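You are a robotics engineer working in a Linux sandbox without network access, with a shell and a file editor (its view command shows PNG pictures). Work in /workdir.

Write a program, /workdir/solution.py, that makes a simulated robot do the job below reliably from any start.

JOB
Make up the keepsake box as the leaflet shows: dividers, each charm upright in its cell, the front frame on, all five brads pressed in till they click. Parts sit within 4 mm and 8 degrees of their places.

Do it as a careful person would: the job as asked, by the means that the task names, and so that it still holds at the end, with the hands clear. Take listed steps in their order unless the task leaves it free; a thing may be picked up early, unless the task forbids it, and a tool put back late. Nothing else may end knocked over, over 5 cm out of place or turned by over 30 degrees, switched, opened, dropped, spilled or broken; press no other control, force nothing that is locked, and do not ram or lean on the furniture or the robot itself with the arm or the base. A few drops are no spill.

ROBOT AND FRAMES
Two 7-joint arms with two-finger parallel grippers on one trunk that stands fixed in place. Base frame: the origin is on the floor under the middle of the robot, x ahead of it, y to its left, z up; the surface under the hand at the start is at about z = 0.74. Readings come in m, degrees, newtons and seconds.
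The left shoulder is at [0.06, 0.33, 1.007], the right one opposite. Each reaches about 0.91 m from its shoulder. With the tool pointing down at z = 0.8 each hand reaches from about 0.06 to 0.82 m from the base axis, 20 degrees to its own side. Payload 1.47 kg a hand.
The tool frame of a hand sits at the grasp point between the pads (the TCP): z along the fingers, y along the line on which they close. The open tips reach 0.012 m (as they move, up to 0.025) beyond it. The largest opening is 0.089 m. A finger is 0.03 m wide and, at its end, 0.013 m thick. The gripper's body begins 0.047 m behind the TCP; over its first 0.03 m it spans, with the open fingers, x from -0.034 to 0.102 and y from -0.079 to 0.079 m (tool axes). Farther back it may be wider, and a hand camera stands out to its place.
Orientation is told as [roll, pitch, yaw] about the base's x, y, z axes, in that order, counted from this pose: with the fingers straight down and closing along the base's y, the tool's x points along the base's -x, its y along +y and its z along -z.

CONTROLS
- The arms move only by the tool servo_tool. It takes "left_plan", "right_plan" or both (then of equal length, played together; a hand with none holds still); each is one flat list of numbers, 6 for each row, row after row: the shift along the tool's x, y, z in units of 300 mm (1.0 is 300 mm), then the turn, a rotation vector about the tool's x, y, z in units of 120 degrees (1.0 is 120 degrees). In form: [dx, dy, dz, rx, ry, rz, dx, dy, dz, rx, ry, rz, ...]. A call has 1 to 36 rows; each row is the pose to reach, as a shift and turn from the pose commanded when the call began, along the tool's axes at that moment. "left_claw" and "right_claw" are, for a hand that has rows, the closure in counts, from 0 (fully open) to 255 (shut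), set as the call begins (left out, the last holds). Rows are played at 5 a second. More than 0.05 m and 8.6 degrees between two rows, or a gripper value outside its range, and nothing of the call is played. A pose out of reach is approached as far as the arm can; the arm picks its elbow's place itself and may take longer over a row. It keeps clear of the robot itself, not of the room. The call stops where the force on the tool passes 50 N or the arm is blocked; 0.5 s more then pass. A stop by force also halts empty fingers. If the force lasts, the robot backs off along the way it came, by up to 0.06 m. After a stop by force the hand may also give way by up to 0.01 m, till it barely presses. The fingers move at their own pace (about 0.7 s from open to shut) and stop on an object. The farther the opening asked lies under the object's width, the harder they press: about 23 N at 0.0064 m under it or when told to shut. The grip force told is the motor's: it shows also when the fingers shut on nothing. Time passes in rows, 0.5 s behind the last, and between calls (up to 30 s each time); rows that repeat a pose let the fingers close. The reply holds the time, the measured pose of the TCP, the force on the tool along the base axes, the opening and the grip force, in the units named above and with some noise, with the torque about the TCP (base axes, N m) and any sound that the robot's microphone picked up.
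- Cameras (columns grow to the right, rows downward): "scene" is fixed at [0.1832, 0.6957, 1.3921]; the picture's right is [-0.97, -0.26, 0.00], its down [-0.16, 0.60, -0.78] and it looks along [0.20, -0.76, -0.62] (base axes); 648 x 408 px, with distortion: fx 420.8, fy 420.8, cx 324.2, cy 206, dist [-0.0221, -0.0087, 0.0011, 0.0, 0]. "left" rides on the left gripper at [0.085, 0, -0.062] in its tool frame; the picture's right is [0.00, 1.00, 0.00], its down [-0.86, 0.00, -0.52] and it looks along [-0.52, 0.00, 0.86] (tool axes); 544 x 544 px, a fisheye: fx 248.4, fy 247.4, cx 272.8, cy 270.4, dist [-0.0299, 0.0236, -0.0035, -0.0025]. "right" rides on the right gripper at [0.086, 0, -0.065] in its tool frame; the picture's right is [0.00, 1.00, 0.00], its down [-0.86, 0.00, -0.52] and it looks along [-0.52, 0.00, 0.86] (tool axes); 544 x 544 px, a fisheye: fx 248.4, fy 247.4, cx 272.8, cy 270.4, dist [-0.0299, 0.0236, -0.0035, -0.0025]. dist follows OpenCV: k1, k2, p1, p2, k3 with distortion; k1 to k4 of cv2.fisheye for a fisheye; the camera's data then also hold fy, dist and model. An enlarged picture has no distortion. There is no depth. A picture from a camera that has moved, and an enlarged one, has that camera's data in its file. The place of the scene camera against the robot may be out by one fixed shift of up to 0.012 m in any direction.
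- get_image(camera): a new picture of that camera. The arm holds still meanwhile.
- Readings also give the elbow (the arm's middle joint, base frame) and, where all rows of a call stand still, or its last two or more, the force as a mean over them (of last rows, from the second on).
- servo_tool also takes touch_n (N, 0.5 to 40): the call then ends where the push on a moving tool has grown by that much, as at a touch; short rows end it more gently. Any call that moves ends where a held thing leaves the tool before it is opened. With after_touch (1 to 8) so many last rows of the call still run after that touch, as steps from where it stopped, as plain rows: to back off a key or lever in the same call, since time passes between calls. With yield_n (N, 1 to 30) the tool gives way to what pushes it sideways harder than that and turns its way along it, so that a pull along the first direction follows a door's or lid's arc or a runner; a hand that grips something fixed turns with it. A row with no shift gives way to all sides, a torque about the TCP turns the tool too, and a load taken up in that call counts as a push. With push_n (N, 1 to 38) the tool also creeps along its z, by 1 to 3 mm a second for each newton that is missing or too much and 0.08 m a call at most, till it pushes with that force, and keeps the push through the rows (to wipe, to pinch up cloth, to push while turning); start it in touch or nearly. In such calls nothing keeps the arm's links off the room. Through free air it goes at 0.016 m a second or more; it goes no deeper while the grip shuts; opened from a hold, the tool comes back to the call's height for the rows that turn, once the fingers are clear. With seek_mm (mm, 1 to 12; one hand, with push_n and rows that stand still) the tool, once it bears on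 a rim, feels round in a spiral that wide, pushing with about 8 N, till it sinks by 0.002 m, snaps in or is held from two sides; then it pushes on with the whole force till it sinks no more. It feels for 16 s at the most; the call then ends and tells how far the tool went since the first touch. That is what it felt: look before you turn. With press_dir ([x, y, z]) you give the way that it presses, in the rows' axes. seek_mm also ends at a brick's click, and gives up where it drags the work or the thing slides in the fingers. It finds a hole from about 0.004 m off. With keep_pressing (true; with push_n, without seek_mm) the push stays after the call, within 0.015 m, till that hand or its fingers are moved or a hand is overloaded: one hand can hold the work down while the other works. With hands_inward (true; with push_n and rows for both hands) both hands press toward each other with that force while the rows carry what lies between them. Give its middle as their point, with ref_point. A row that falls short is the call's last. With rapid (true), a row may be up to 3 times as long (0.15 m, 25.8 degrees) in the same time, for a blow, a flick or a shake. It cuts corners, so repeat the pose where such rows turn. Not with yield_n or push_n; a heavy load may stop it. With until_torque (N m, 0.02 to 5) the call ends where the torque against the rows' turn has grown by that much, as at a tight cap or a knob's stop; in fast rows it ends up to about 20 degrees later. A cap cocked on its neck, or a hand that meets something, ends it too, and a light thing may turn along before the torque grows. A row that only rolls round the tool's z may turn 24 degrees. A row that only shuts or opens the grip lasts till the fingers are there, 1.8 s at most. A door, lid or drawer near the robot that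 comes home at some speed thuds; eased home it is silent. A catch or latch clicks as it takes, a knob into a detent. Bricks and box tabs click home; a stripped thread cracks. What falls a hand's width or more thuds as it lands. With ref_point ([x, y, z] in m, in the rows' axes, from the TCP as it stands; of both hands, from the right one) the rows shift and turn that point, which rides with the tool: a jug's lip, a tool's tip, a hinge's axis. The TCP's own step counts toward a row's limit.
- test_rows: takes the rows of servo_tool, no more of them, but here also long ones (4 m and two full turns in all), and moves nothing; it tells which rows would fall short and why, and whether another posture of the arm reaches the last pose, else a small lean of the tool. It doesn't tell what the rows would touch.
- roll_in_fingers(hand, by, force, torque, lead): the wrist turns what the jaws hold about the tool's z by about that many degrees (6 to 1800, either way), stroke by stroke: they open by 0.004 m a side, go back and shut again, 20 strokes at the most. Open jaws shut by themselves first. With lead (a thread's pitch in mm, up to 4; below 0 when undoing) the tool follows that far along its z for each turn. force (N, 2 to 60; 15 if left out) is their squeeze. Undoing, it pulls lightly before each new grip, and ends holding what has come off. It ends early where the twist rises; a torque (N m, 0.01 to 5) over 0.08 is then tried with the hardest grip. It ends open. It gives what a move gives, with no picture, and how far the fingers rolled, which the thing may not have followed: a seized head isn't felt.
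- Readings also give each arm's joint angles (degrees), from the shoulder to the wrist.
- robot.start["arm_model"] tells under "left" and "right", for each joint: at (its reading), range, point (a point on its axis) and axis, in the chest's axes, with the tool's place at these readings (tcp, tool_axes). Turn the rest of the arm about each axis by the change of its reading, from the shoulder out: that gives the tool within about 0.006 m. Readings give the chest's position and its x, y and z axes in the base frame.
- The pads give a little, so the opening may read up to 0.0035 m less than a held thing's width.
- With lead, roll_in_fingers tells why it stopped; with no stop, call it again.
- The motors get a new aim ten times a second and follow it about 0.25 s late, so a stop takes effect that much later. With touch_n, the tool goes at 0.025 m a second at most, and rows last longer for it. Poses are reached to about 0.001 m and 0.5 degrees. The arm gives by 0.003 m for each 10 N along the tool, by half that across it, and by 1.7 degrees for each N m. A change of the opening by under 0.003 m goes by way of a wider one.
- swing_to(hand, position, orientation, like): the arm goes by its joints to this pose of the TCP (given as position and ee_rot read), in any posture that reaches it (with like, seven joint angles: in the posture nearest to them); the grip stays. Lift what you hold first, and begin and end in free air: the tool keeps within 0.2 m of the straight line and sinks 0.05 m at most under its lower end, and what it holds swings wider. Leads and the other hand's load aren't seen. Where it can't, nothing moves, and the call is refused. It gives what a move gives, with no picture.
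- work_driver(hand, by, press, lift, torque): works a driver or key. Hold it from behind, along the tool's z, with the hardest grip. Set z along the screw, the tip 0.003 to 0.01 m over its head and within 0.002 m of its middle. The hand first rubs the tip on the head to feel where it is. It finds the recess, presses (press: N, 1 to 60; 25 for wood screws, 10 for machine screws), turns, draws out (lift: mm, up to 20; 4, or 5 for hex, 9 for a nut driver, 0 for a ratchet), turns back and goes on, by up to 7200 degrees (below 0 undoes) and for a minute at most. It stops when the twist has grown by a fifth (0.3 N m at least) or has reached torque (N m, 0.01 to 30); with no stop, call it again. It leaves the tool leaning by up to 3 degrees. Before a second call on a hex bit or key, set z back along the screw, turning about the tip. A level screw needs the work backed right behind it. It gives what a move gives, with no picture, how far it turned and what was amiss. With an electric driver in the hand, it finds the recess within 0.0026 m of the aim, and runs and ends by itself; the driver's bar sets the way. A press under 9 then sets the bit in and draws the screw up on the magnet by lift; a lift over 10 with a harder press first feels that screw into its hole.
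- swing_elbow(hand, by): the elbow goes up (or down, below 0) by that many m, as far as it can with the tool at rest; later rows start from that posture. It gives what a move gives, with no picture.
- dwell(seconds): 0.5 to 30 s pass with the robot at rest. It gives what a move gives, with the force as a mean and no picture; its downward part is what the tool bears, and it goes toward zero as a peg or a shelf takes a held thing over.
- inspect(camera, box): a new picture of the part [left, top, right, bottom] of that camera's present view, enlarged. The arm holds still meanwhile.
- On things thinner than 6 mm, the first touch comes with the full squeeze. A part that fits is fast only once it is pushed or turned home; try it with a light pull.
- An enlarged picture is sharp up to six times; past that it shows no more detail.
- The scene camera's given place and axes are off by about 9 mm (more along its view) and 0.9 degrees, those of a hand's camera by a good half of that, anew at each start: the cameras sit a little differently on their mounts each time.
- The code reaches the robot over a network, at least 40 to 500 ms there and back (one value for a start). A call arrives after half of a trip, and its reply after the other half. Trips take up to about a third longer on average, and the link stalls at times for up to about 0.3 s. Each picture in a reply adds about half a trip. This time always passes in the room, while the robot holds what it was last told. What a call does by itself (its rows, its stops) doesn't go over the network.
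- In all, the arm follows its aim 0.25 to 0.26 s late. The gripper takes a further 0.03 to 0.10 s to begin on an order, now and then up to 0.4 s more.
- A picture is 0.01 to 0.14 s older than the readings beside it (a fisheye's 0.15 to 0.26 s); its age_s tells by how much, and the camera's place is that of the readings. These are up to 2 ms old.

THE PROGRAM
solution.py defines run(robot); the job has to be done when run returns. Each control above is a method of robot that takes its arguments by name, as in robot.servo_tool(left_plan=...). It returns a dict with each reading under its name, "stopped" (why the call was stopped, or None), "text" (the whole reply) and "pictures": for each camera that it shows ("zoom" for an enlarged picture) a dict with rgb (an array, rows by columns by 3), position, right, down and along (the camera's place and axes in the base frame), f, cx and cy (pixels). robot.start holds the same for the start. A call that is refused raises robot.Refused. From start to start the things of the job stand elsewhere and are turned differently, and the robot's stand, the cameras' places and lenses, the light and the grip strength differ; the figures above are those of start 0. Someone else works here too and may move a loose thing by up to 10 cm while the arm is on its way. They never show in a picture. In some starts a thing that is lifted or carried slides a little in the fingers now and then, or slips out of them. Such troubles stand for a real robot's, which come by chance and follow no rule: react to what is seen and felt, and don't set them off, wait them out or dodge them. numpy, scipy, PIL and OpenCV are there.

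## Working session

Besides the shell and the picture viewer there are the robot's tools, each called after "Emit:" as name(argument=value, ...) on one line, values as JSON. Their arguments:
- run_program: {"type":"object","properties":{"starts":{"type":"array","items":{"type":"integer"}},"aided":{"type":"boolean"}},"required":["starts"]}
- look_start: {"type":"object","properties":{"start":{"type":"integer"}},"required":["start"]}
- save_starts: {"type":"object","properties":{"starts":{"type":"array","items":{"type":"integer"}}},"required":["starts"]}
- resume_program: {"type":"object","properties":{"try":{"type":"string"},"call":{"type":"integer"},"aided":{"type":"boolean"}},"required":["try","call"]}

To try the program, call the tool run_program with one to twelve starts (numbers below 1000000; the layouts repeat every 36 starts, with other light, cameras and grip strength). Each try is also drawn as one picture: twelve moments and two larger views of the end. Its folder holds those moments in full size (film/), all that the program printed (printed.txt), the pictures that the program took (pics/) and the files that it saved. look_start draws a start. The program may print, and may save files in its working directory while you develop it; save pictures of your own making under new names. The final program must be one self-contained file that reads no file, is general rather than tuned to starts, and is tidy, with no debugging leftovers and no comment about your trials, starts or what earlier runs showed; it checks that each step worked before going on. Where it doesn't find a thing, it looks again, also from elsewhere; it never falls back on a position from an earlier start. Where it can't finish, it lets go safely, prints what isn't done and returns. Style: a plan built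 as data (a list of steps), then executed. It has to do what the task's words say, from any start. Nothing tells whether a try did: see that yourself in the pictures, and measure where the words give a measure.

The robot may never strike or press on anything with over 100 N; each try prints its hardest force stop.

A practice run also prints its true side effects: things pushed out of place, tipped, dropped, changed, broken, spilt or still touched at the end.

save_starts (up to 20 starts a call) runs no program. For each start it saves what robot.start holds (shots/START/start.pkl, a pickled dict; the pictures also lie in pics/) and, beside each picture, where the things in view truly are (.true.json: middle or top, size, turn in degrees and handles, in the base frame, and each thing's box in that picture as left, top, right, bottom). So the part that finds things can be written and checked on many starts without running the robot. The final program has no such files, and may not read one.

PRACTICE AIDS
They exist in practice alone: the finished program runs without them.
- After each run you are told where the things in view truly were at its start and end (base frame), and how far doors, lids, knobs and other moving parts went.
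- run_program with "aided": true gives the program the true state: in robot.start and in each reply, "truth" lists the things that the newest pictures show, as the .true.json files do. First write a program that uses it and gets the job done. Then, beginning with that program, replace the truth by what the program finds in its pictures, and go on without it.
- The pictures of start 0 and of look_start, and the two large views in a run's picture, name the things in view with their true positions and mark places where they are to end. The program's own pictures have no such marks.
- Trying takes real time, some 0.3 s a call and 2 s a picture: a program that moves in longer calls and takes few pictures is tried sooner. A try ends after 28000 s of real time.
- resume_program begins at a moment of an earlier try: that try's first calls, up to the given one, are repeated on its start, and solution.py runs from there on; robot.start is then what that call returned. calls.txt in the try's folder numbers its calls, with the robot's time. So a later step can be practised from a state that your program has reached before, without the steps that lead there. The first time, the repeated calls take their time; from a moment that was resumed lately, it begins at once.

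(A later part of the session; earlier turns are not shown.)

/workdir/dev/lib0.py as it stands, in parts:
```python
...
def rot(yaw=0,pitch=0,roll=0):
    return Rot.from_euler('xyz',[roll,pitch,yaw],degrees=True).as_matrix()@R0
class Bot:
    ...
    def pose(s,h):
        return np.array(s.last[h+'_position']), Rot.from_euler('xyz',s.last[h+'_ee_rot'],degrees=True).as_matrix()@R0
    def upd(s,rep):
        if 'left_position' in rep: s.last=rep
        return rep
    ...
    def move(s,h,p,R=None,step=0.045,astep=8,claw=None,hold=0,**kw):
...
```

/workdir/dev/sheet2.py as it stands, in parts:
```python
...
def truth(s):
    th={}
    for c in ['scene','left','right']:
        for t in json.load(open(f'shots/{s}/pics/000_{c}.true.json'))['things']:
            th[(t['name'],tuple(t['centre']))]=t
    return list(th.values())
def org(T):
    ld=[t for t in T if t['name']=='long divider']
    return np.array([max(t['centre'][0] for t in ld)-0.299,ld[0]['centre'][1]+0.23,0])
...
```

View /workdir/view/a.png

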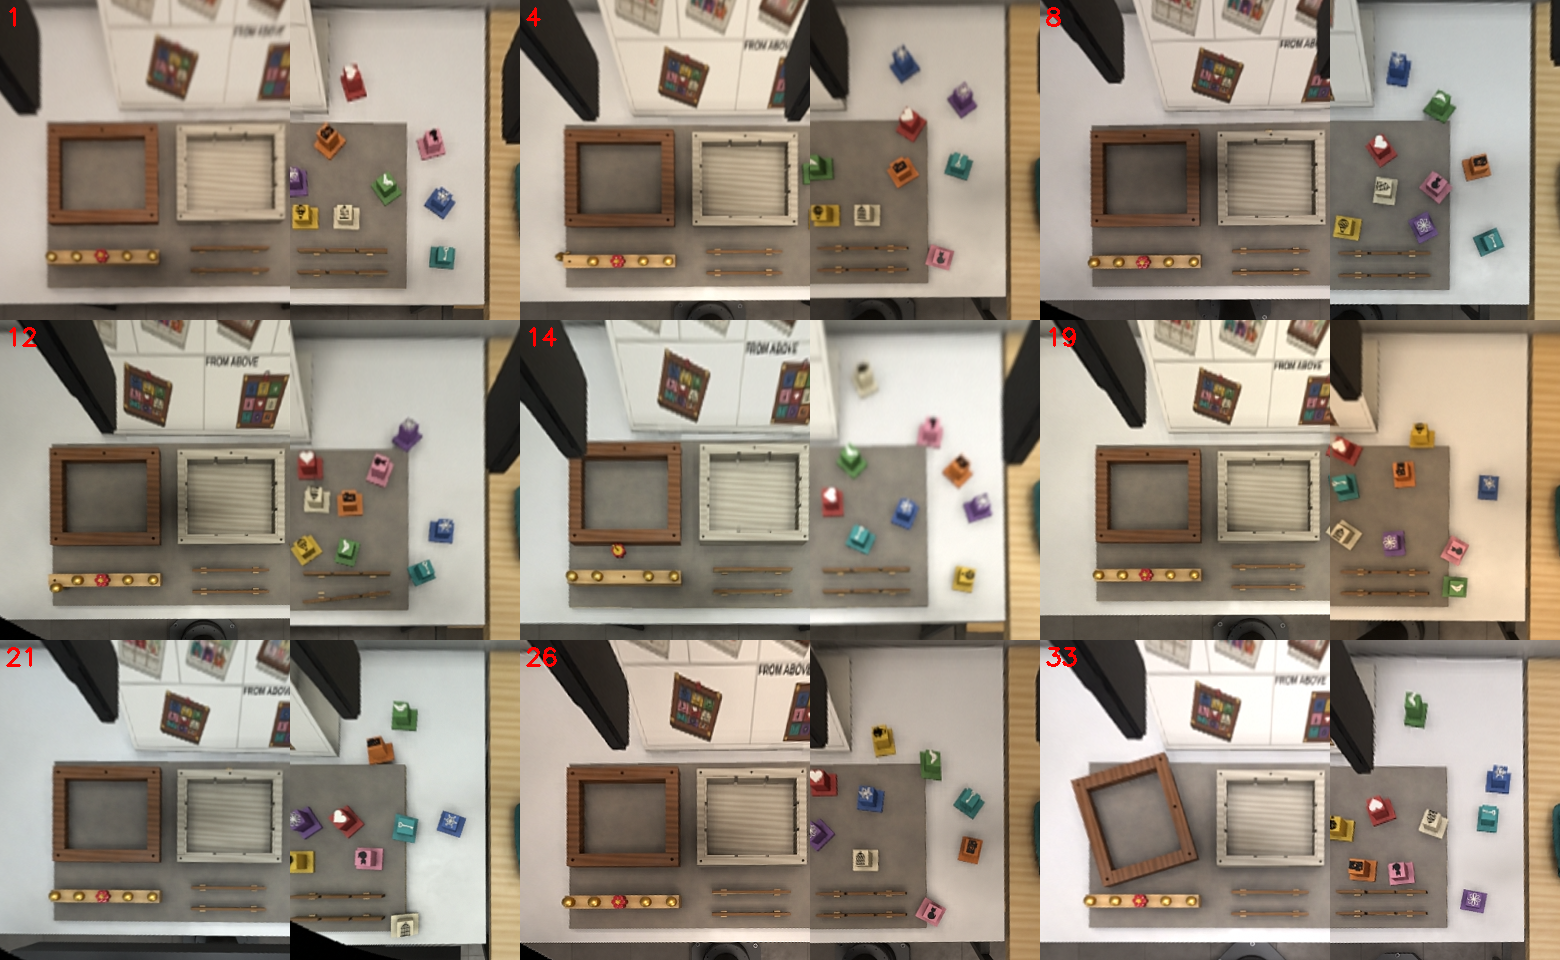

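```bash
cd /workdir; cat > dev/o4.py <<'E'
import sys; sys.path.insert(0,'dev')
from sheet2 import *
from collections import Counter
for s in range(36):
    T=truth(s); 
    sd=[t for t in T if t['name']=='short divider']; 
    o=org(T)
    out=[]
    for t in T:
        c=np.round(np.array(t['centre'])-o,3).tolist()
        if 'divider' in t['name']:
            if not(c[0] in(0.299,0.257) and c[1] in(-0.23,0.005) and t['yaw']==-90 and t['tilt'] in(0,180)): out.append((t['name'],c,t['yaw'],t['tilt']))
        elif 'brad' in t['name']:
            if not(c[0]==0.281 and t['tilt']==0): out.append((t['name'],c,t['yaw'],t['tilt'],t['foot_top_z']))
        elif 'frame' in t['name']:
            if c!=[0.443,0.248,0.757]: out.append((t['name'],c,t['yaw'],t['tilt']))
    print(s,np.round(o[:2],3),out)
E
python3 dev/o4.py
```

```text
0 [0. 0.] []
1 [ 0.15 -0.05] []
2 [ 0.1 -0.1] []
3 [ 0.1 -0.1] []
4 [ 0.1  -0.05] [('brass brad', [0.294, 0.367, 0.751], 25.0, 101, [0.738, 0.764])]
5 [ 0.15 -0.05] [('front frame', [0.434, 0.267, 0.757], -165.0, 0)]
6 [0. 0.] []
7 [0. 0.] [('brass brad', [0.328, 0.342, 0.764], 76.0, 180, [0.749, 0.78])]
8 [ 0.05 -0.05] []
9 [0.1 0. ] []
10 [0.15 0.  ] []
11 [ 0.05 -0.1 ] [('brass brad', [0.274, 0.392, 0.755], -159.0, 180, [0.74, 0.771])]
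12 [ 0.15 -0.05] [('long divider', [0.251, -0.229, 0.756], -84.0, 0), ('brass brad', [0.267, 0.333, 0.766], -120.0, 1, [0.751, 0.782])]
13 [ 0.2  -0.05] []
14 [0.2  0.05] []
15 [0. 0.] [('brass brad', [0.318, 0.387, 0.749], -107.0, 92, [0.738, 0.76])]
16 [0.2 0. ] [('brass brad', [0.293, 0.357, 0.765], 140.0, 12, [0.748, 0.783])]
17 [0.05 0.  ] []
18 [ 0.15 -0.05] [('brass brad', [0.332, 0.297, 0.764], 177.0, 180, [0.749, 0.78])]
19 [0.05 0.  ] []
20 [ 0.05 -0.05] []
21 [0. 0.] []
22 [0.05 0.  ] []
23 [0.1 0. ] []
24 [0.15 0.  ] [('brass brad', [0.296, 0.35, 0.766], 15.0, 4, [0.75, 0.782])]
25 [0.15 0.  ] [('brass brad', [0.279, 0.355, 0.766], -55.0, 4, [0.75, 0.782])]
26 [ 0.1  -0.05] []
27 [0.2  0.05] []
28 [0.2  0.05] [('brass brad', [0.331, 0.288, 0.764], 148.0, 180, [0.749, 0.78])]
29 [0.05 0.  ] [('long divider', [0.238, -0.235, 0.756], -79.0, 0)]
30 [ 0.1  -0.05] []
31 [ 0.1  -0.05] [('brass brad', [0.296, 0.37, 0.75], 176.0, 99, [0.736, 0.765])]
32 [0.05 0.  ] []
33 [ 0.15 -0.05] [('front frame', [0.437, 0.265, 0.757], -163.0, 0)]
34 [0.15 0.  ] []
35 [0.1 0. ] [('brass brad', [0.295, 0.294, 0.766], -18.0, 0, [0.751, 0.782])]
```

```bash
cd /workdir; cat > dev/ex4.py <<'E'
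def run(robot):
    b=Bot(robot)
    def err(h,p,R):
        q,Q=b.pose(h); return np.round((q-p)*1000,1).tolist(),np.round(np.degrees(Rot.from_matrix(Q@R.T).as_rotvec()),2).tolist()
    p=np.array([0.44,0.03,0.85]);R=rot(90,0)
    rep=b.move('left',p,R,hold=2); print(err('left',p,R),rep['left_joint angles'])
    for k in range(3):
        b.upd(robot.servo_tool(left_plan=[0.]*6)); print('zero',err('left',p,R))
    b.upd(robot.dwell(seconds=2)); print('dwell',err('left',p,R))
    for k in range(8):
        b.move('left',p,R); print('fix',err('left',p,R),b.last['time'])
    for ax in range(3):
        for sg in (1,-1):
            out=[]
            for k in range(8):
                row=[0.]*6; row[ax]=sg*0.0003/0.3
                b.upd(robot.servo_tool(left_plan=row)); out.append(err('left',p,R))
            print('step',ax,sg,out)
    for sg in (1,-1):
        out=[]
        for k in range(6):
            b.upd(robot.servo_tool(left_plan=[0,0,0,0,0,sg*0.2/120])); out.append(err('left',p,R))
        print('yaw',sg,out)
    for k in range(3):
        for sg in (1,-1):
            b.upd(robot.servo_tool(left_plan=[0,0,sg*0.01/0.3,0,0,0,0,0,sg*0.02/0.3,0,0,0])); print('down' if sg>0 else 'up',err('left',p,R))
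    rep=b.upd(robot.swing_to(hand='left',position=[0.3,0.3,0.9],orientation=[0,0,180],like=[0,0,0,140,0,40,0])); print(rep['text'])
    for P,y in [([0.28,0.34,0.82],180),([0.28,0.34,0.80],90),([0.6,0.3,0.85],90),([0.45,0.0,0.85],90),([0.45,0.0,0.85],180),([0.45,0.0,0.85],270),([0.3,0.3,0.85],270)]:
        rep=b.move('left',P,rot(y,0),hold=1); print(P,y,rep['left_position'],rep['left_ee_rot'],rep['left_joint angles'],rep['stopped'],rep['text'][:200].split('time')[0])
    rep=b.move('left',[0.1,0.6,0.95],rot(270,0),hold=1); print(rep['text'])
    rep=b.upd(robot.swing_to(hand='right',position=[0.45,0.0,0.9],orientation=[0,0,90],like=[40,0,0,120,0,40,120])); print(rep['text'])
E
cat dev/lib0.py dev/ex4.py > solution.py
```

```text
(no output)
```

Emit:
run_program(starts=[0])

```text
start 0: the program ran to its end; ended at 95 s after 89 calls; force stops 0; side effects: none; picture: runs/007_start0/film.png
truly, at the start (base frame, m): long divider middle [0.299, -0.23, 0.756], turned -90.0 degrees; long divider middle [0.257, -0.23, 0.756], turned -90.0 degrees; short divider middle [0.299, 0.005, 0.756], turned -90.0 degrees; short divider middle [0.257, 0.005, 0.756], turned -90.0 degrees; blue snowflake mount middle [0.657, -0.338, 0.753], turned -46.0 degrees; yellow balloon mount middle [0.365, -0.155, 0.762], turned -90.0 degrees; green bird mount middle [0.496, -0.438, 0.753], turned 26.0 degrees; pink cat mount middle [0.279, -0.363, 0.76], turned 101.0 degrees; red heart mount middle [0.583, -0.25, 0.758], turned 154.0 degrees; cream birdcage mount middle [0.447, -0.326, 0.762], turned -92.0 degrees; teal key mount middle [0.385, -0.431, 0.753], turned 43.0 degrees; purple flower mount middle [0.505, -0.142, 0.762], turned 170.0 degrees; orange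 camera mount middle [0.359, -0.234, 0.762], turned 76.0 degrees; front frame middle [0.443, 0.248, 0.757], turned -90.0 degrees; brass brad middle [0.281, 0.34, 0.766], turned -90.0 degrees; brass brad middle [0.281, 0.293, 0.766], turned -90.0 degrees
truly, at the end (base frame, m): long divider middle [0.299, -0.23, 0.756], turned -90.0 degrees; long divider middle [0.257, -0.23, 0.756], turned -90.0 degrees; short divider middle [0.299, 0.005, 0.756], turned -90.0 degrees; short divider middle [0.257, 0.005, 0.756], turned -90.0 degrees; blue snowflake mount middle [0.657, -0.338, 0.753], turned -46.0 degrees; yellow balloon mount middle [0.365, -0.155, 0.762], turned -90.0 degrees; green bird mount middle [0.496, -0.438, 0.753], turned 26.0 degrees; pink cat mount middle [0.279, -0.363, 0.76], turned 101.0 degrees; red heart mount middle [0.583, -0.25, 0.758], turned 154.0 degrees; cream birdcage mount middle [0.447, -0.326, 0.762], turned -92.0 degrees; teal key mount middle [0.385, -0.431, 0.753], turned 43.0 degrees; purple flower mount middle [0.505, -0.142, 0.762], turned 170.0 degrees; orange camera mount middle [0.359, -0.234, 0.762], turned 76.0 degrees; front frame middle [0.443, 0.248, 0.757], turned -90.0 degrees; brass brad middle [0.281, 0.34, 0.766], turned -90.0 degrees; brass brad middle [0.281, 0.293, 0.766], turned -90.0 degrees
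joint angles: [-57.3, -32.4, 39.7, 126.9, 20.3, 79.8, 153.9]
right_elbow: [0.0223, -0.2069, 1.2754]
chest position: [-0.0, 0.0, 1.0068]
chest axes: [[1.0, 0.0001, 0.0], [-0.0001, 1.0, 0.0], [0.0, 0.0, 1.0]]
[0.28, 0.34, 0.82] 180 [0.2804, 0.3407, 0.8189] [-0.1, 0.1, 179.8] [0.5, -38.7, -4.6, 176.7, -4.4, 42.0, 0.1] None 
[0.28, 0.34, 0.8] 90 [0.2794, 0.339, 0.8013] [0.0, 0.1, 90.2] [14.5, -35.9, -24.8, 177.2, -23.2, 38.4, -77.2] None 
[0.6, 0.3, 0.85] 90 [0.5992, 0.3011, 0.8533] [-0.2, 0.0, 90.0] [27.7, 22.8, -27.0, 109.6, 13.2, 50.4, -96.0] None 
[0.45, 0.0, 0.85] 90 [0.4519, -0.0022, 0.8474] [0.2, -0.1, 89.9] [55.7, 17.6, -16.3, 116.1, 6.7, 47.4, -54.5] None 
[0.45, 0.0, 0.85] 180 [0.4492, 0.0015, 0.8495] [0.0, 0.1, -179.9] [67.7, 18.0, -29.0, 117.2, 11.7, 47.4, 32.0] None 
[0.45, 0.0, 0.85] 270 [0.4499, -0.0003, 0.8505] [0.1, 0.3, -89.9] [81.1, 21.8, -43.6, 116.2, 19.3, 49.4, 116.9] None 
[0.3, 0.3, 0.85] 270 [0.2978, 0.3013, 0.8482] [0.2, -0.4, -90.1] [47.7, -51.4, -47.2, 168.5, -41.4, 59.3, 127.7] None 
time: 92.5
left_position: [0.1029, 0.5991, 0.953]
left_ee_rot: [-0.1, 0.3, -90.0]
left_ft_force: [0.3, -0.8, 0.5]
left_wrist_torque: [0.05, 0.03, -0.02]
left_width: 0.0888
left_gripper_force: 0.0
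left_joint angles: [5.8, -90.8, -50.7, 146.7, -56.3, 111.0, 68.7]
left_elbow: [-0.2288, 0.4004, 1.0369]
right_position: [0.4162, -0.3717, 1.0398]
right_ee_rot: [0.0, 0.0, 0.0]
right_ft_force: [-0.8, -0.7, -0.2]
right_wrist_torque: [0.06, 0.01, -0.02]
right_width: 0.0889
right_gripper_force: 0.0
right_joint angles: [-57.3, -32.4, 39.6, 126.9, 20.3, 79.8, 153.9]
right_elbow: [0.0223, -0.2086, 1.2757]
left joints allow a turn about the tool's z of: [260.0, -230.0]
chest position: [-0.0, -0.0001, 1.0068]
chest axes: [[1.0, 0.0, 0.0], [0.0, 1.0, 0.0001], [0.0, -0.0001, 1.0]]
time: 95.2
left_position: [0.1031, 0.5991, 0.9527]
left_ee_rot: [-0.1, 0.3, -90.0]
left_ft_force: [-0.1, -0.1, -0.4]
left_wrist_torque: [-0.02, 0.0, -0.05]
left_width: 0.0888
left_gripper_force: 0.2
left_joint angles: [5.8, -90.8, -50.7, 146.8, -56.3, 111.0, 68.7]
left_elbow: [-0.2288, 0.4004, 1.0369]
right_position: [0.4497, 0.0, 0.9001]
right_ee_rot: [0.0, 0.1, 90.1]
right_ft_force: [-0.6, 0.4, -0.5]
right_wrist_torque: [0.0, 0.01, -0.01]
right_width: 0.0889
right_gripper_force: 0.0
right_joint angles: [38.6, 11.8, 1.8, 113.8, -0.6, 54.5, 130.6]
right_elbow: [0.1449, -0.2597, 1.2831]
chest position: [-0.0, 0.0001, 1.0068]
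chest axes: [[1.0, 0.0001, 0.0], [-0.0001, 1.0, 0.0], [0.0, 0.0, 1.0]]
```

```bash
cd /workdir; cat $(ls -d runs/* | tail -1)/printed.txt | grep -v -E "force|torque|chest|width" | cut -c1-600
```

```text
([-1.1, 0.2, -1.2], [0.2, -0.0, -0.1]) [33.0, 11.8, 5.5, 123.3, -1.8, 45.2, -50.4]
zero ([-1.0, 0.2, -1.0], [0.2, -0.0, -0.1])
zero ([-1.0, 0.2, -1.1], [0.2, -0.0, -0.1])
zero ([-1.0, 0.2, -1.1], [0.2, -0.0, -0.1])
dwell ([-1.0, 0.2, -1.1], [0.2, -0.0, -0.1])
fix ([0.6, -0.3, 0.4], [-0.3, -0.1, -0.1]) 9.3
fix ([0.6, -0.3, 0.6], [0.2, 0.0, 0.4]) 10.1
fix ([-0.8, 0.0, -0.3], [-0.2, -0.1, -0.2]) 10.8
fix ([0.2, 0.2, 0.2], [0.2, 0.1, -0.2]) 11.8
fix ([0.1, 0.5, -0.1], [-0.2, -0.1, 0.3]) 12.6
fix ([-0.7, -0.4, 0.0], [0.3, 0.1, -0.2]) 13.4
fix ([0.8, -0.1, 0.0], [-0.2, -0.1, -0.2]) 14.2
fix ([-0.6, -0.1, 0.4], [-0.2, -0.1, 0.3]) 15.0
step 0 1 [([-0.5, -0.1, 0.4], [-0.3, -0.1, 0.3]), ([-0.5, -0.1, 0.4], [-0.2, -0.1, 0.3]), ([-0.5, -0.1, 0.4], [-0.3, -0.1, 0.3]), ([-0.5, -0.1, 0.4], [-0.3, -0.1, 0.3]), ([0.1, -1.3, 0.4], [-0.3, -0.1, 0.3]), ([0.1, -1.1, 0.3], [-0.2, -0.1, 0.3]), ([0.2, -2.3, 0.3], [-0.3, -0.1, 0.3]), ([0.1, -2.2, 0.2], [-0.2, -0.1, 0.3])]
step 0 -1 [([0.2, -2.2, 0.3], [-0.3, -0.1, 0.3]), ([0.1, -1.2, 0.3], [-0.2, -0.1, 0.3]), ([0.1, -1.3, 0.4], [-0.3, -0.1, 0.3]), ([-0.4, -0.3, 0.2], [-0.2, -0.1, 0.3]), ([-0.3, -0.3, 0.4], [-0.3, -0.1, 0.3]), ([-0.4, -0.3, 0.3], [-0.2, -0.1, 0.3]), ([-0.4, -0.3, 0.4], [-0.2, -0.1, 0.3]), ([-0.4, -0.3, 0.3], [-0.2, -0.1, 0.3])]
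step 1 1 [([-0.5, 0.8, 0.3], [-0.2, -0.1, 0.3]), ([-0.4, 0.6, 0.4], [-0.3, -0.1, 0.3]), ([-0.4, 0.6, 0.3], [-0.2, -0.1, 0.3]), ([-1.7, 0.2, 0.1], [-0.2, -0.1, 0.3]), ([-1.0, -0.5, 0.4], [-0.3, -0.1, 0.3]), ([-1.1, -0.4, 0.2], [-0.2, -0.1, 0.3]), ([-1.7, 0.5, 0.3], [-0.2, -0.1, 0.3]), ([-2.7, 0.0, 0.4], [-0.2, -0.1, 0.3])]
step 1 -1 [([-2.6, 0.0, 0.5], [-0.3, -0.1, 0.3]), ([-1.6, 0.5, 0.5], [-0.3, -0.1, 0.3]), ([-1.8, 0.5, 0.4], [-0.2, -0.1, 0.3]), ([-1.7, 0.5, 0.5], [-0.2, -0.1, 0.3]), ([-1.7, 0.5, 0.5], [-0.2, -0.1, 0.3]), ([-0.6, 0.6, 0.3], [-0.3, -0.1, 0.3]), ([-0.7, 0.5, 0.2], [-0.2, -0.1, 0.3]), ([-0.7, 0.5, 0.2], [-0.2, -0.1, 0.3])]
step 2 1 [([-0.7, 0.5, 0.2], [-0.2, -0.1, 0.3]), ([-0.6, 0.6, -0.7], [-0.2, -0.1, 0.3]), ([-0.6, 0.6, -0.7], [-0.2, -0.1, 0.3]), ([-0.6, 0.6, -0.7], [-0.2, -0.1, 0.3]), ([0.7, -0.1, -1.8], [-0.2, -0.1, 0.3]), ([-0.1, 0.4, -1.7], [-0.3, -0.1, 0.3]), ([0.0, 0.4, -1.8], [-0.2, -0.1, 0.3]), ([0.0, 0.4, -1.7], [-0.2, -0.1, 0.3])]
step 2 -1 [([0.0, 0.4, -1.7], [-0.2, -0.1, 0.3]), ([0.0, 0.4, -1.7], [-0.2, -0.1, 0.3]), ([0.0, 0.4, -1.7], [-0.2, -0.1, 0.3]), ([-0.1, 0.6, -0.9], [-0.3, -0.1, 0.3]), ([-0.1, 0.6, -0.9], [-0.3, -0.1, 0.3]), ([-0.1, 0.6, -0.9], [-0.2, -0.1, 0.3]), ([-0.1, 0.6, -0.9], [-0.3, -0.1, 0.3]), ([-0.2, 0.5, 0.1], [-0.3, -0.1, 0.3])]
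yaw 1 [([-0.2, 0.5, 0.1], [-0.3, -0.1, 0.3]), ([-0.2, 0.3, 0.2], [0.2, 0.1, -0.2]), ([-0.2, 0.4, 0.1], [0.2, 0.1, -0.2]), ([-0.2, 0.4, 0.1], [0.2, 0.1, -0.2]), ([-0.1, 0.4, 0.1], [0.2, -0.0, -0.7]), ([-0.1, 0.4, 0.1], [0.2, -0.0, -0.7])]
yaw -1 [([-0.1, 0.4, 0.1], [0.2, -0.0, -0.7]), ([-0.1, 0.4, 0.1], [0.2, -0.0, -0.7]), ([-0.2, 0.4, 0.1], [0.2, -0.0, -0.2]), ([-0.1, 0.4, 0.1], [0.2, -0.0, -0.2]), ([-0.1, 0.4, 0.1], [0.2, -0.0, -0.2]), ([-0.2, 0.4, 0.1], [0.2, 0.0, 0.3])]
down ([0.2, 1.1, -20.3], [-0.1, 0.2, 0.3])
up ([-0.1, 1.3, 0.3], [-0.1, 0.1, 0.3])
down ([-0.6, 1.7, -19.8], [-0.1, 0.1, 0.3])
up ([-0.6, 0.7, -0.6], [-0.2, 0.1, 0.3])
down ([-0.4, -0.9, -20.3], [-0.1, 0.2, 0.3])
up ([-0.5, -0.5, 0.4], [-0.2, 0.1, 0.3])
time: 71.6
left_position: [0.3001, 0.3001, 0.8996]
left_ee_rot: [0.1, -0.2, 180.0]
left_joint angles: [6.5, -44.6, 0.6, 164.9, 0.5, 59.8, 6.6]
left_elbow: [-0.1084, 0.3502, 1.2516]
right_position: [0.4162, -0.3716, 1.0398]
right_ee_rot: [0.0, 0.0, 0.0]
right_joint angles: [-57.3, -32.4, 39.7, 126.9, 20.3, 79.8, 153.9]
right_elbow: [0.0223, -0.2069, 1.2754]
[0.28, 0.34, 0.82] 180 [0.2804, 0.3407, 0.8189] [-0.1, 0.1, 179.8] [0.5, -38.7, -4.6, 176.7, -4.4, 42.0, 0.1] None 
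[0.28, 0.34, 0.8] 90 [0.2794, 0.339, 0.8013] [0.0, 0.1, 90.2] [14.5, -35.9, -24.8, 177.2, -23.2, 38.4, -77.2] None 
[0.6, 0.3, 0.85] 90 [0.5992, 0.3011, 0.8533] [-0.2, 0.0, 90.0] [27.7, 22.8, -27.0, 109.6, 13.2, 50.4, -96.0] None 
[0.45, 0.0, 0.85] 90 [0.4519, -0.0022, 0.8474] [0.2, -0.1, 89.9] [55.7, 17.6, -16.3, 116.1, 6.7, 47.4, -54.5] None 
[0.45, 0.0, 0.85] 180 [0.4492, 0.0015, 0.8495] [0.0, 0.1, -179.9] [67.7, 18.0, -29.0, 117.2, 11.7, 47.4, 32.0] None 
[0.45, 0.0, 0.85] 270 [0.4499, -0.0003, 0.8505] [0.1, 0.3, -89.9] [81.1, 21.8, -43.6, 116.2, 19.3, 49.4, 116.9] None 
[0.3, 0.3, 0.85] 270 [0.2978, 0.3013, 0.8482] [0.2, -0.4, -90.1] [47.7, -51.4, -47.2, 168.5, -41.4, 59.3, 127.7] None 
time: 92.5
left_position: [0.1029, 0.5991, 0.953]
left_ee_rot: [-0.1, 0.3, -90.0]
left_joint angles: [5.8, -90.8, -50.7, 146.7, -56.3, 111.0, 68.7]
left_elbow: [-0.2288, 0.4004, 1.0369]
right_position: [0.4162, -0.3717, 1.0398]
right_ee_rot: [0.0, 0.0, 0.0]
right_joint angles: [-57.3, -32.4, 39.6, 126.9, 20.3, 79.8, 153.9]
right_elbow: [0.0223, -0.2086, 1.2757]
left joints allow a turn about the tool's z of: [260.0, -230.0]
time: 95.2
left_position: [0.1031, 0.5991, 0.9527]
left_ee_rot: [-0.1, 0.3, -90.0]
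left_joint angles: [5.8, -90.8, -50.7, 146.8, -56.3, 111.0, 68.7]
left_elbow: [-0.2288, 0.4004, 1.0369]
right_position: [0.4497, 0.0, 0.9001]
right_ee_rot: [0.0, 0.1, 90.1]
right_joint angles: [38.6, 11.8, 1.8, 113.8, -0.6, 54.5, 130.6]
right_elbow: [0.1449, -0.2597, 1.2831]
```

```bash
cd /workdir; cat > dev/ex5.py <<'E'
def run(robot):
    b=Bot(robot)
    def err(h,p,R):
        q,Q=b.pose(h); return ' '.join('%5.1f'%v for v in np.r_[(q-p)*1000,np.degrees(Rot.from_matrix(Q@R.T).as_rotvec())])
    p=np.array([0.44,0.03,0.85]);R=rot(90,0)
    b.upd(robot.swing_to(hand='left',position=list(p),orientation=[0,0,90],like=[38,12,0,123,0,45,-50])); print(err('left',p,R))
    def go(d,w=(0,0,0),n=1,**kw):
        row=list(R.T@np.array(d)/300)+list(R.T@np.array(w,float)/120)
        b.upd(robot.servo_tool(left_plan=[float(v) for v in row]*n,**kw))
    for ax in range(3):
        for sg in (1,-1):
            for k in range(14):
                d=np.zeros(3); d[ax]=sg*0.25
                go(d); print(ax,sg,k,err('left',p,R),b.last['left_joint angles'] if ax==0 else '')
    for k in range(8):
        go([0.25,0,0],touch_n=5); print('touch',err('left',p,R))
    for k in range(8):
        go([-0.25,0,0],yield_n=10); print('yield',err('left',p,R))
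    for k in range(6):
        go([0,0,0],[0,0,0.15]); print('yaw',err('left',p,R))
    for k in range(6):
        go([0,0,0],[0,0,-0.15]); print('yaw',err('left',p,R))
    for k in range(8):
        go([0,0,-3]); print('down',err('left',p,R))
    for k in range(6):
        go([0.25,0,0],push_n=1); print('push',err('left',p,R))
E
cat dev/lib0.py dev/ex5.py > solution.py
```

```text
(no output)
```

Emit:
run_program(starts=[0])

```text
start 0: the program ran to its end; ended at 104 s after 127 calls; force stops 0; side effects: none; picture: runs/008_start0/film.png
truly, at the start (base frame, m): long divider middle [0.299, -0.23, 0.756], turned -90.0 degrees; long divider middle [0.257, -0.23, 0.756], turned -90.0 degrees; short divider middle [0.299, 0.005, 0.756], turned -90.0 degrees; short divider middle [0.257, 0.005, 0.756], turned -90.0 degrees; blue snowflake mount middle [0.657, -0.338, 0.753], turned -46.0 degrees; yellow balloon mount middle [0.365, -0.155, 0.762], turned -90.0 degrees; green bird mount middle [0.496, -0.438, 0.753], turned 26.0 degrees; pink cat mount middle [0.279, -0.363, 0.76], turned 101.0 degrees; red heart mount middle [0.583, -0.25, 0.758], turned 154.0 degrees; cream birdcage mount middle [0.447, -0.326, 0.762], turned -92.0 degrees; teal key mount middle [0.385, -0.431, 0.753], turned 43.0 degrees; purple flower mount middle [0.505, -0.142, 0.762], turned 170.0 degrees; orange camera mount middle [0.359, -0.234, 0.762], turned 76.0 degrees; front frame middle [0.443, 0.248, 0.757], turned -90.0 degrees; brass brad middle [0.281, 0.34, 0.766], turned -90.0 degrees; brass brad middle [0.281, 0.293, 0.766], turned -90.0 degrees
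truly, at the end (base frame, m): long divider middle [0.299, -0.23, 0.756], turned -90.0 degrees; long divider middle [0.257, -0.23, 0.756], turned -90.0 degrees; short divider middle [0.299, 0.005, 0.756], turned -90.0 degrees; short divider middle [0.257, 0.005, 0.756], turned -90.0 degrees; blue snowflake mount middle [0.657, -0.338, 0.753], turned -46.0 degrees; yellow balloon mount middle [0.365, -0.155, 0.762], turned -90.0 degrees; green bird mount middle [0.496, -0.438, 0.753], turned 26.0 degrees; pink cat mount middle [0.279, -0.363, 0.76], turned 101.0 degrees; red heart mount middle [0.583, -0.25, 0.758], turned 154.0 degrees; cream birdcage mount middle [0.447, -0.326, 0.762], turned -92.0 degrees; teal key mount middle [0.385, -0.431, 0.753], turned 43.0 degrees; purple flower mount middle [0.505, -0.142, 0.762], turned 170.0 degrees; orange camera mount middle [0.359, -0.234, 0.762], turned 76.0 degrees; front frame middle [0.443, 0.248, 0.757], turned -90.0 degrees; brass brad middle [0.281, 0.34, 0.766], turned -90.0 degrees; brass brad middle [0.281, 0.293, 0.766], turned -90.0 degrees
.5   0.1   0.1   0.0 
2 1 11  -0.1  -0.3   2.5   0.1   0.1   0.0 
2 1 12  -0.2  -0.2   2.5   0.1   0.1   0.0 
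2 1 13  -0.2  -0.3   2.5   0.1   0.1   0.0 
2 -1 0  -0.1  -0.2   2.5   0.1   0.1   0.0 
2 -1 1  -0.1  -0.2   2.5   0.1   0.1   0.0 
2 -1 2   0.1   0.3   2.5   0.1   0.1   0.0 
2 -1 3   0.1   0.1   2.5   0.1   0.1   0.0 
2 -1 4   0.0   0.3   1.3   0.1   0.1   0.0 
2 -1 5   0.0   0.3   1.4   0.1   0.1   0.0 
2 -1 6   0.0   0.4   1.4   0.1   0.1   0.0 
2 -1 7   0.2   0.2   0.4   0.1   0.1   0.0 
2 -1 8   0.1   0.3   0.5   0.1   0.1   0.0 
2 -1 9   0.1   0.2   0.5   0.1   0.1   0.0 
2 -1 10   0.1   0.3   0.5   0.1   0.1   0.0 
2 -1 11   0.1   0.3   0.5   0.1   0.1   0.0 
2 -1 12   0.1   0.2   0.5   0.1   0.1   0.0 
2 -1 13   0.2   0.3   0.5   0.1   0.1   0.0 
touch   0.1   0.3   0.5   0.1   0.1   0.0
touch   0.2   0.2  -0.7   0.1   0.1   0.0
touch   0.2   0.2  -0.6   0.1   0.1   0.0
touch   1.5  -0.3  -0.7   0.1   0.1   0.0
touch   1.4  -0.3  -0.7   0.1   0.1   0.0
touch   1.3  -0.4   0.6   0.1   0.1   0.0
touch   1.3  -0.5   0.6   0.1   0.1   0.0
touch   1.3  -0.4   0.5   0.1   0.1   0.0
yield   1.3  -0.4   0.5   0.1   0.1   0.0
yield   1.3  -0.4   0.6   0.1   0.1   0.0
yield   1.3  -0.4   0.6   0.1   0.1   0.0
yield   0.8   0.0   0.6   0.0   0.1   0.0
yield   0.8   0.0   0.4   0.1   0.1   0.0
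yield   0.8   0.1   0.4   0.1   0.1   0.0
yield  -0.2  -0.3   0.2   0.1   0.1  -0.1
yield   0.0  -0.2   0.3   0.1   0.1   0.0
yaw  -0.1  -0.2   0.2   0.1   0.1   0.0
yaw  -0.1  -0.2   0.3   0.1   0.1   0.5
yaw  -0.1   0.8   0.2   0.1   0.1   0.5
yaw   0.0  -0.1   0.6   0.1   0.1   0.5
yaw   0.0   0.0   0.4   0.1   0.1   0.5
yaw   0.0   0.1  -0.6   0.1   0.1   1.0
yaw   0.0   0.1  -0.5   0.1   0.1   1.0
yaw   0.0  -0.1   0.8   0.1   0.1   0.4
yaw   0.0  -0.1   0.8   0.1   0.1   0.5
yaw  -0.2  -0.2  -0.3   0.1   0.1   0.5
yaw  -0.2  -0.2  -0.2   0.1   0.1   0.5
yaw  -0.2  -0.2  -0.2   0.1   0.1   0.0
down  -0.1  -0.1  -2.8   0.1   0.1   0.0
down   0.1  -0.1  -6.1   0.1   0.1   0.0
down   0.3  -0.2  -9.1   0.1   0.1   0.0
down   0.4  -0.3 -12.4   0.1   0.1   0.0
down   0.2  -0.2 -15.0   0.1   0.1   0.0
down   0.4  -0.3 -17.9   0.1   0.1   0.0
down   0.2  -0.2 -20.8   0.1   0.1   0.0
down   0.4  -0.2 -23.9   0.1   0.1   0.0
push   0.3  -0.1 -24.0   0.1   0.1   0.0
push   0.2   0.0 -25.3   0.1   0.1   0.0
push   0.2   0.0 -25.2   0.1   0.1   0.0
push   0.4   0.0 -26.4   0.1   0.1   0.0
push   1.5   0.4 -26.1   0.1   0.1   0.0
push   1.4   0.3 -26.1   0.1   0.1   0.0
```

```bash
cd /workdir; cat $(ls -d runs/* | tail -1)/printed.txt | head -95 | cut -c1-600
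```

```text
  0.1   0.2   0.2   0.1   0.1   0.1
0 1 0   0.1   0.2   0.4   0.1   0.1   0.0 [34.2, 11.7, 4.2, 123.1, -1.2, 45.3, -50.9]
0 1 1   0.1   0.2   0.4   0.1   0.1   0.0 [34.2, 11.7, 4.2, 123.1, -1.2, 45.4, -50.9]
0 1 2   1.4  -0.3   0.4   0.1   0.1   0.0 [34.2, 11.9, 4.2, 122.7, -1.2, 45.5, -50.9]
0 1 3   1.3  -0.3   0.4   0.1   0.1   0.0 [34.2, 11.9, 4.2, 122.8, -1.2, 45.4, -50.9]
0 1 4   1.3  -0.3   0.4   0.1   0.1   0.0 [34.2, 11.9, 4.2, 122.8, -1.2, 45.4, -50.9]
0 1 5   1.3  -0.3   0.4   0.1   0.1   0.0 [34.2, 11.9, 4.2, 122.8, -1.2, 45.4, -50.9]
0 1 6   1.3  -0.3   0.4   0.1   0.1   0.0 [34.2, 11.9, 4.2, 122.8, -1.2, 45.4, -50.9]
0 1 7   1.3  -0.3   0.4   0.1   0.1   0.0 [34.2, 11.9, 4.2, 122.8, -1.2, 45.4, -50.9]
0 1 8   1.3  -0.3   0.4   0.1   0.1   0.0 [34.2, 11.9, 4.2, 122.8, -1.2, 45.4, -50.9]
0 1 9   1.3  -0.3   0.4   0.1   0.1   0.0 [34.2, 11.9, 4.2, 122.8, -1.2, 45.4, -50.9]
0 1 10   2.5  -0.1   0.4   0.1   0.1   0.0 [34.1, 12.0, 4.2, 122.6, -1.2, 45.5, -51.0]
0 1 11   2.5  -0.2   0.4   0.1   0.1   0.0 [34.1, 12.0, 4.2, 122.6, -1.2, 45.5, -51.0]
0 1 12   2.5  -0.2   0.4   0.1   0.1   0.0 [34.1, 12.0, 4.2, 122.6, -1.2, 45.5, -51.0]
0 1 13   2.5  -0.2   0.4   0.1   0.1   0.0 [34.1, 12.0, 4.2, 122.6, -1.2, 45.5, -51.0]
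0 -1 0   2.5  -0.2   0.4   0.1   0.1   0.0 [34.1, 12.0, 4.2, 122.6, -1.2, 45.5, -51.0]
0 -1 1   2.5  -0.2   0.4   0.1   0.1   0.0 [34.1, 12.0, 4.2, 122.6, -1.2, 45.5, -51.0]
0 -1 2   2.5  -0.2   0.4   0.1   0.1   0.0 [34.1, 12.0, 4.2, 122.6, -1.2, 45.5, -51.0]
0 -1 3   2.5  -0.2   0.4   0.1   0.1   0.0 [34.1, 12.0, 4.2, 122.6, -1.2, 45.5, -51.0]
0 -1 4   2.5  -0.2   0.4   0.1   0.1   0.0 [34.1, 12.0, 4.2, 122.6, -1.2, 45.5, -51.0]
0 -1 5   1.3  -0.5   0.5   0.1   0.1  -0.1 [34.2, 11.9, 4.2, 122.8, -1.2, 45.4, -50.9]
0 -1 6   1.4  -0.4   0.5   0.1   0.1   0.0 [34.1, 11.9, 4.2, 122.8, -1.2, 45.4, -50.9]
0 -1 7   1.4  -0.4   0.5   0.1   0.1   0.0 [34.1, 11.9, 4.2, 122.8, -1.2, 45.4, -50.9]
0 -1 8   0.6   0.0   0.6   0.0   0.1   0.0 [34.1, 11.8, 4.2, 123.0, -1.2, 45.4, -50.9]
0 -1 9   0.6   0.0   0.4   0.1   0.1   0.0 [34.1, 11.8, 4.2, 122.9, -1.2, 45.4, -50.9]
0 -1 10   0.4   1.1   0.3   0.1   0.1   0.0 [34.1, 11.7, 4.2, 123.1, -1.2, 45.3, -51.0]
0 -1 11   0.4   1.0   0.4   0.1   0.1   0.0 [34.1, 11.7, 4.2, 123.1, -1.2, 45.3, -51.0]
0 -1 12   0.3   1.0   0.3   0.1   0.1   0.0 [34.1, 11.7, 4.2, 123.1, -1.2, 45.3, -51.0]
0 -1 13  -0.1  -0.3   0.2   0.1   0.1  -0.1 [34.2, 11.7, 4.3, 123.1, -1.2, 45.4, -50.8]
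1 1 0   0.0  -0.1   0.1   0.1   0.1   0.0 
1 1 1  -0.6   0.9   0.3   0.1   0.1   0.0 
1 1 2  -0.6   0.7   0.4   0.1   0.1   0.0 
1 1 3  -0.6   0.7   0.3   0.1   0.1   0.0 
1 1 4  -0.6   0.7   0.3   0.1   0.1   0.0 
1 1 5  -0.6   0.7   0.3   0.1   0.1   0.0 
1 1 6   0.7   1.1   0.4   0.1   0.1   0.0 
1 1 7   0.6   1.0   0.3   0.1   0.1   0.0 
1 1 8   0.3   2.0   0.4   0.1   0.1   0.0 
1 1 9   0.3   1.9   0.5   0.1   0.1   0.0 
1 1 10   0.3   1.9   0.4   0.1   0.1   0.0 
1 1 11   0.3   1.9   0.4   0.1   0.1   0.0 
1 1 12  -0.1   3.2   0.3   0.1   0.1   0.0 
1 1 13   0.0   3.0   0.5   0.1   0.1   0.0 
1 -1 0   0.0   3.1   0.4   0.1   0.1   0.0 
1 -1 1   0.0   3.1   0.4   0.1   0.1   0.0 
1 -1 2   0.0   3.1   0.4   0.1   0.1   0.0 
1 -1 3   0.0   3.1   0.4   0.1   0.1   0.0 
1 -1 4  -0.7   1.6   0.3   0.1   0.1  -0.1 
1 -1 5  -0.6   1.8   0.2   0.1   0.1   0.0 
1 -1 6   0.5   1.0   0.4   0.1   0.1   0.0 
1 -1 7   0.4   1.1   0.2   0.1   0.1   0.0 
1 -1 8   0.4   1.0   0.3   0.1   0.1   0.0 
1 -1 9  -0.6   0.5   0.2   0.1   0.1  -0.1 
1 -1 10  -0.4   0.6   0.3   0.1   0.1   0.0 
1 -1 11  -0.5   0.6   0.2   0.1   0.1   0.0 
1 -1 12  -0.5   0.6   0.2   0.1   0.1   0.0 
1 -1 13  -0.3  -0.3   0.5   0.1   0.1  -0.1 
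2 1 0  -0.3  -0.2   0.4   0.1   0.1   0.0 
2 1 1  -0.3  -0.2   0.5   0.1   0.1   0.0 
2 1 2  -0.3  -0.1   0.4   0.1   0.1   0.0 
2 1 3  -0.3  -0.1   0.4   0.1   0.1   0.0 
2 1 4  -0.3  -0.1   1.4   0.1   0.1   0.0 
2 1 5  -0.3  -0.2   1.4   0.1   0.1   0.0 
2 1 6  -0.3  -0.2   1.4   0.1   0.1   0.0 
2 1 7  -0.3  -0.2   1.4   0.1   0.1   0.0 
2 1 8  -0.3  -0.2   1.4   0.1   0.1   0.0 
2 1 9  -0.3  -0.2   1.4   0.1   0.1   0.0 
2 1 10  -0.2  -0.2   2.5   0.1   0.1   0.0 
2 1 11  -0.1  -0.3   2.5   0.1   0.1   0.0 
2 1 12  -0.2  -0.2   2.5   0.1   0.1   0.0 
2 1 13  -0.2  -0.3   2.5   0.1   0.1   0.0 
2 -1 0  -0.1  -0.2   2.5   0.1   0.1   0.0 
2 -1 1  -0.1  -0.2   2.5   0.1   0.1   0.0 
2 -1 2   0.1   0.3   2.5   0.1   0.1   0.0 
2 -1 3   0.1   0.1   2.5   0.1   0.1   0.0 
2 -1 4   0.0   0.3   1.3   0.1   0.1   0.0 
2 -1 5   0.0   0.3   1.4   0.1   0.1   0.0 
2 -1 6   0.0   0.4   1.4   0.1   0.1   0.0 
2 -1 7   0.2   0.2   0.4   0.1   0.1   0.0 
2 -1 8   0.1   0.3   0.5   0.1   0.1   0.0 
2 -1 9   0.1   0.2   0.5   0.1   0.1   0.0 
2 -1 10   0.1   0.3   0.5   0.1   0.1   0.0 
2 -1 11   0.1   0.3   0.5   0.1   0.1   0.0 
2 -1 12   0.1   0.2   0.5   0.1   0.1   0.0 
2 -1 13   0.2   0.3   0.5   0.1   0.1   0.0 
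touch   0.1   0.3   0.5   0.1   0.1   0.0
touch   0.2   0.2  -0.7   0.1   0.1   0.0
touch   0.2   0.2  -0.6   0.1   0.1   0.0
touch   1.5  -0.3  -0.7   0.1   0.1   0.0
touch   1.4  -0.3  -0.7   0.1   0.1   0.0
touch   1.3  -0.4   0.6   0.1   0.1   0.0
touch   1.3  -0.5   0.6   0.1   0.1   0.0
touch   1.3  -0.4   0.5   0.1   0.1   0.0
yield   1.3  -0.4   0.5   0.1   0.1   0.0
yield   1.3  -0.4   0.6   0.1   0.1   0.0
```

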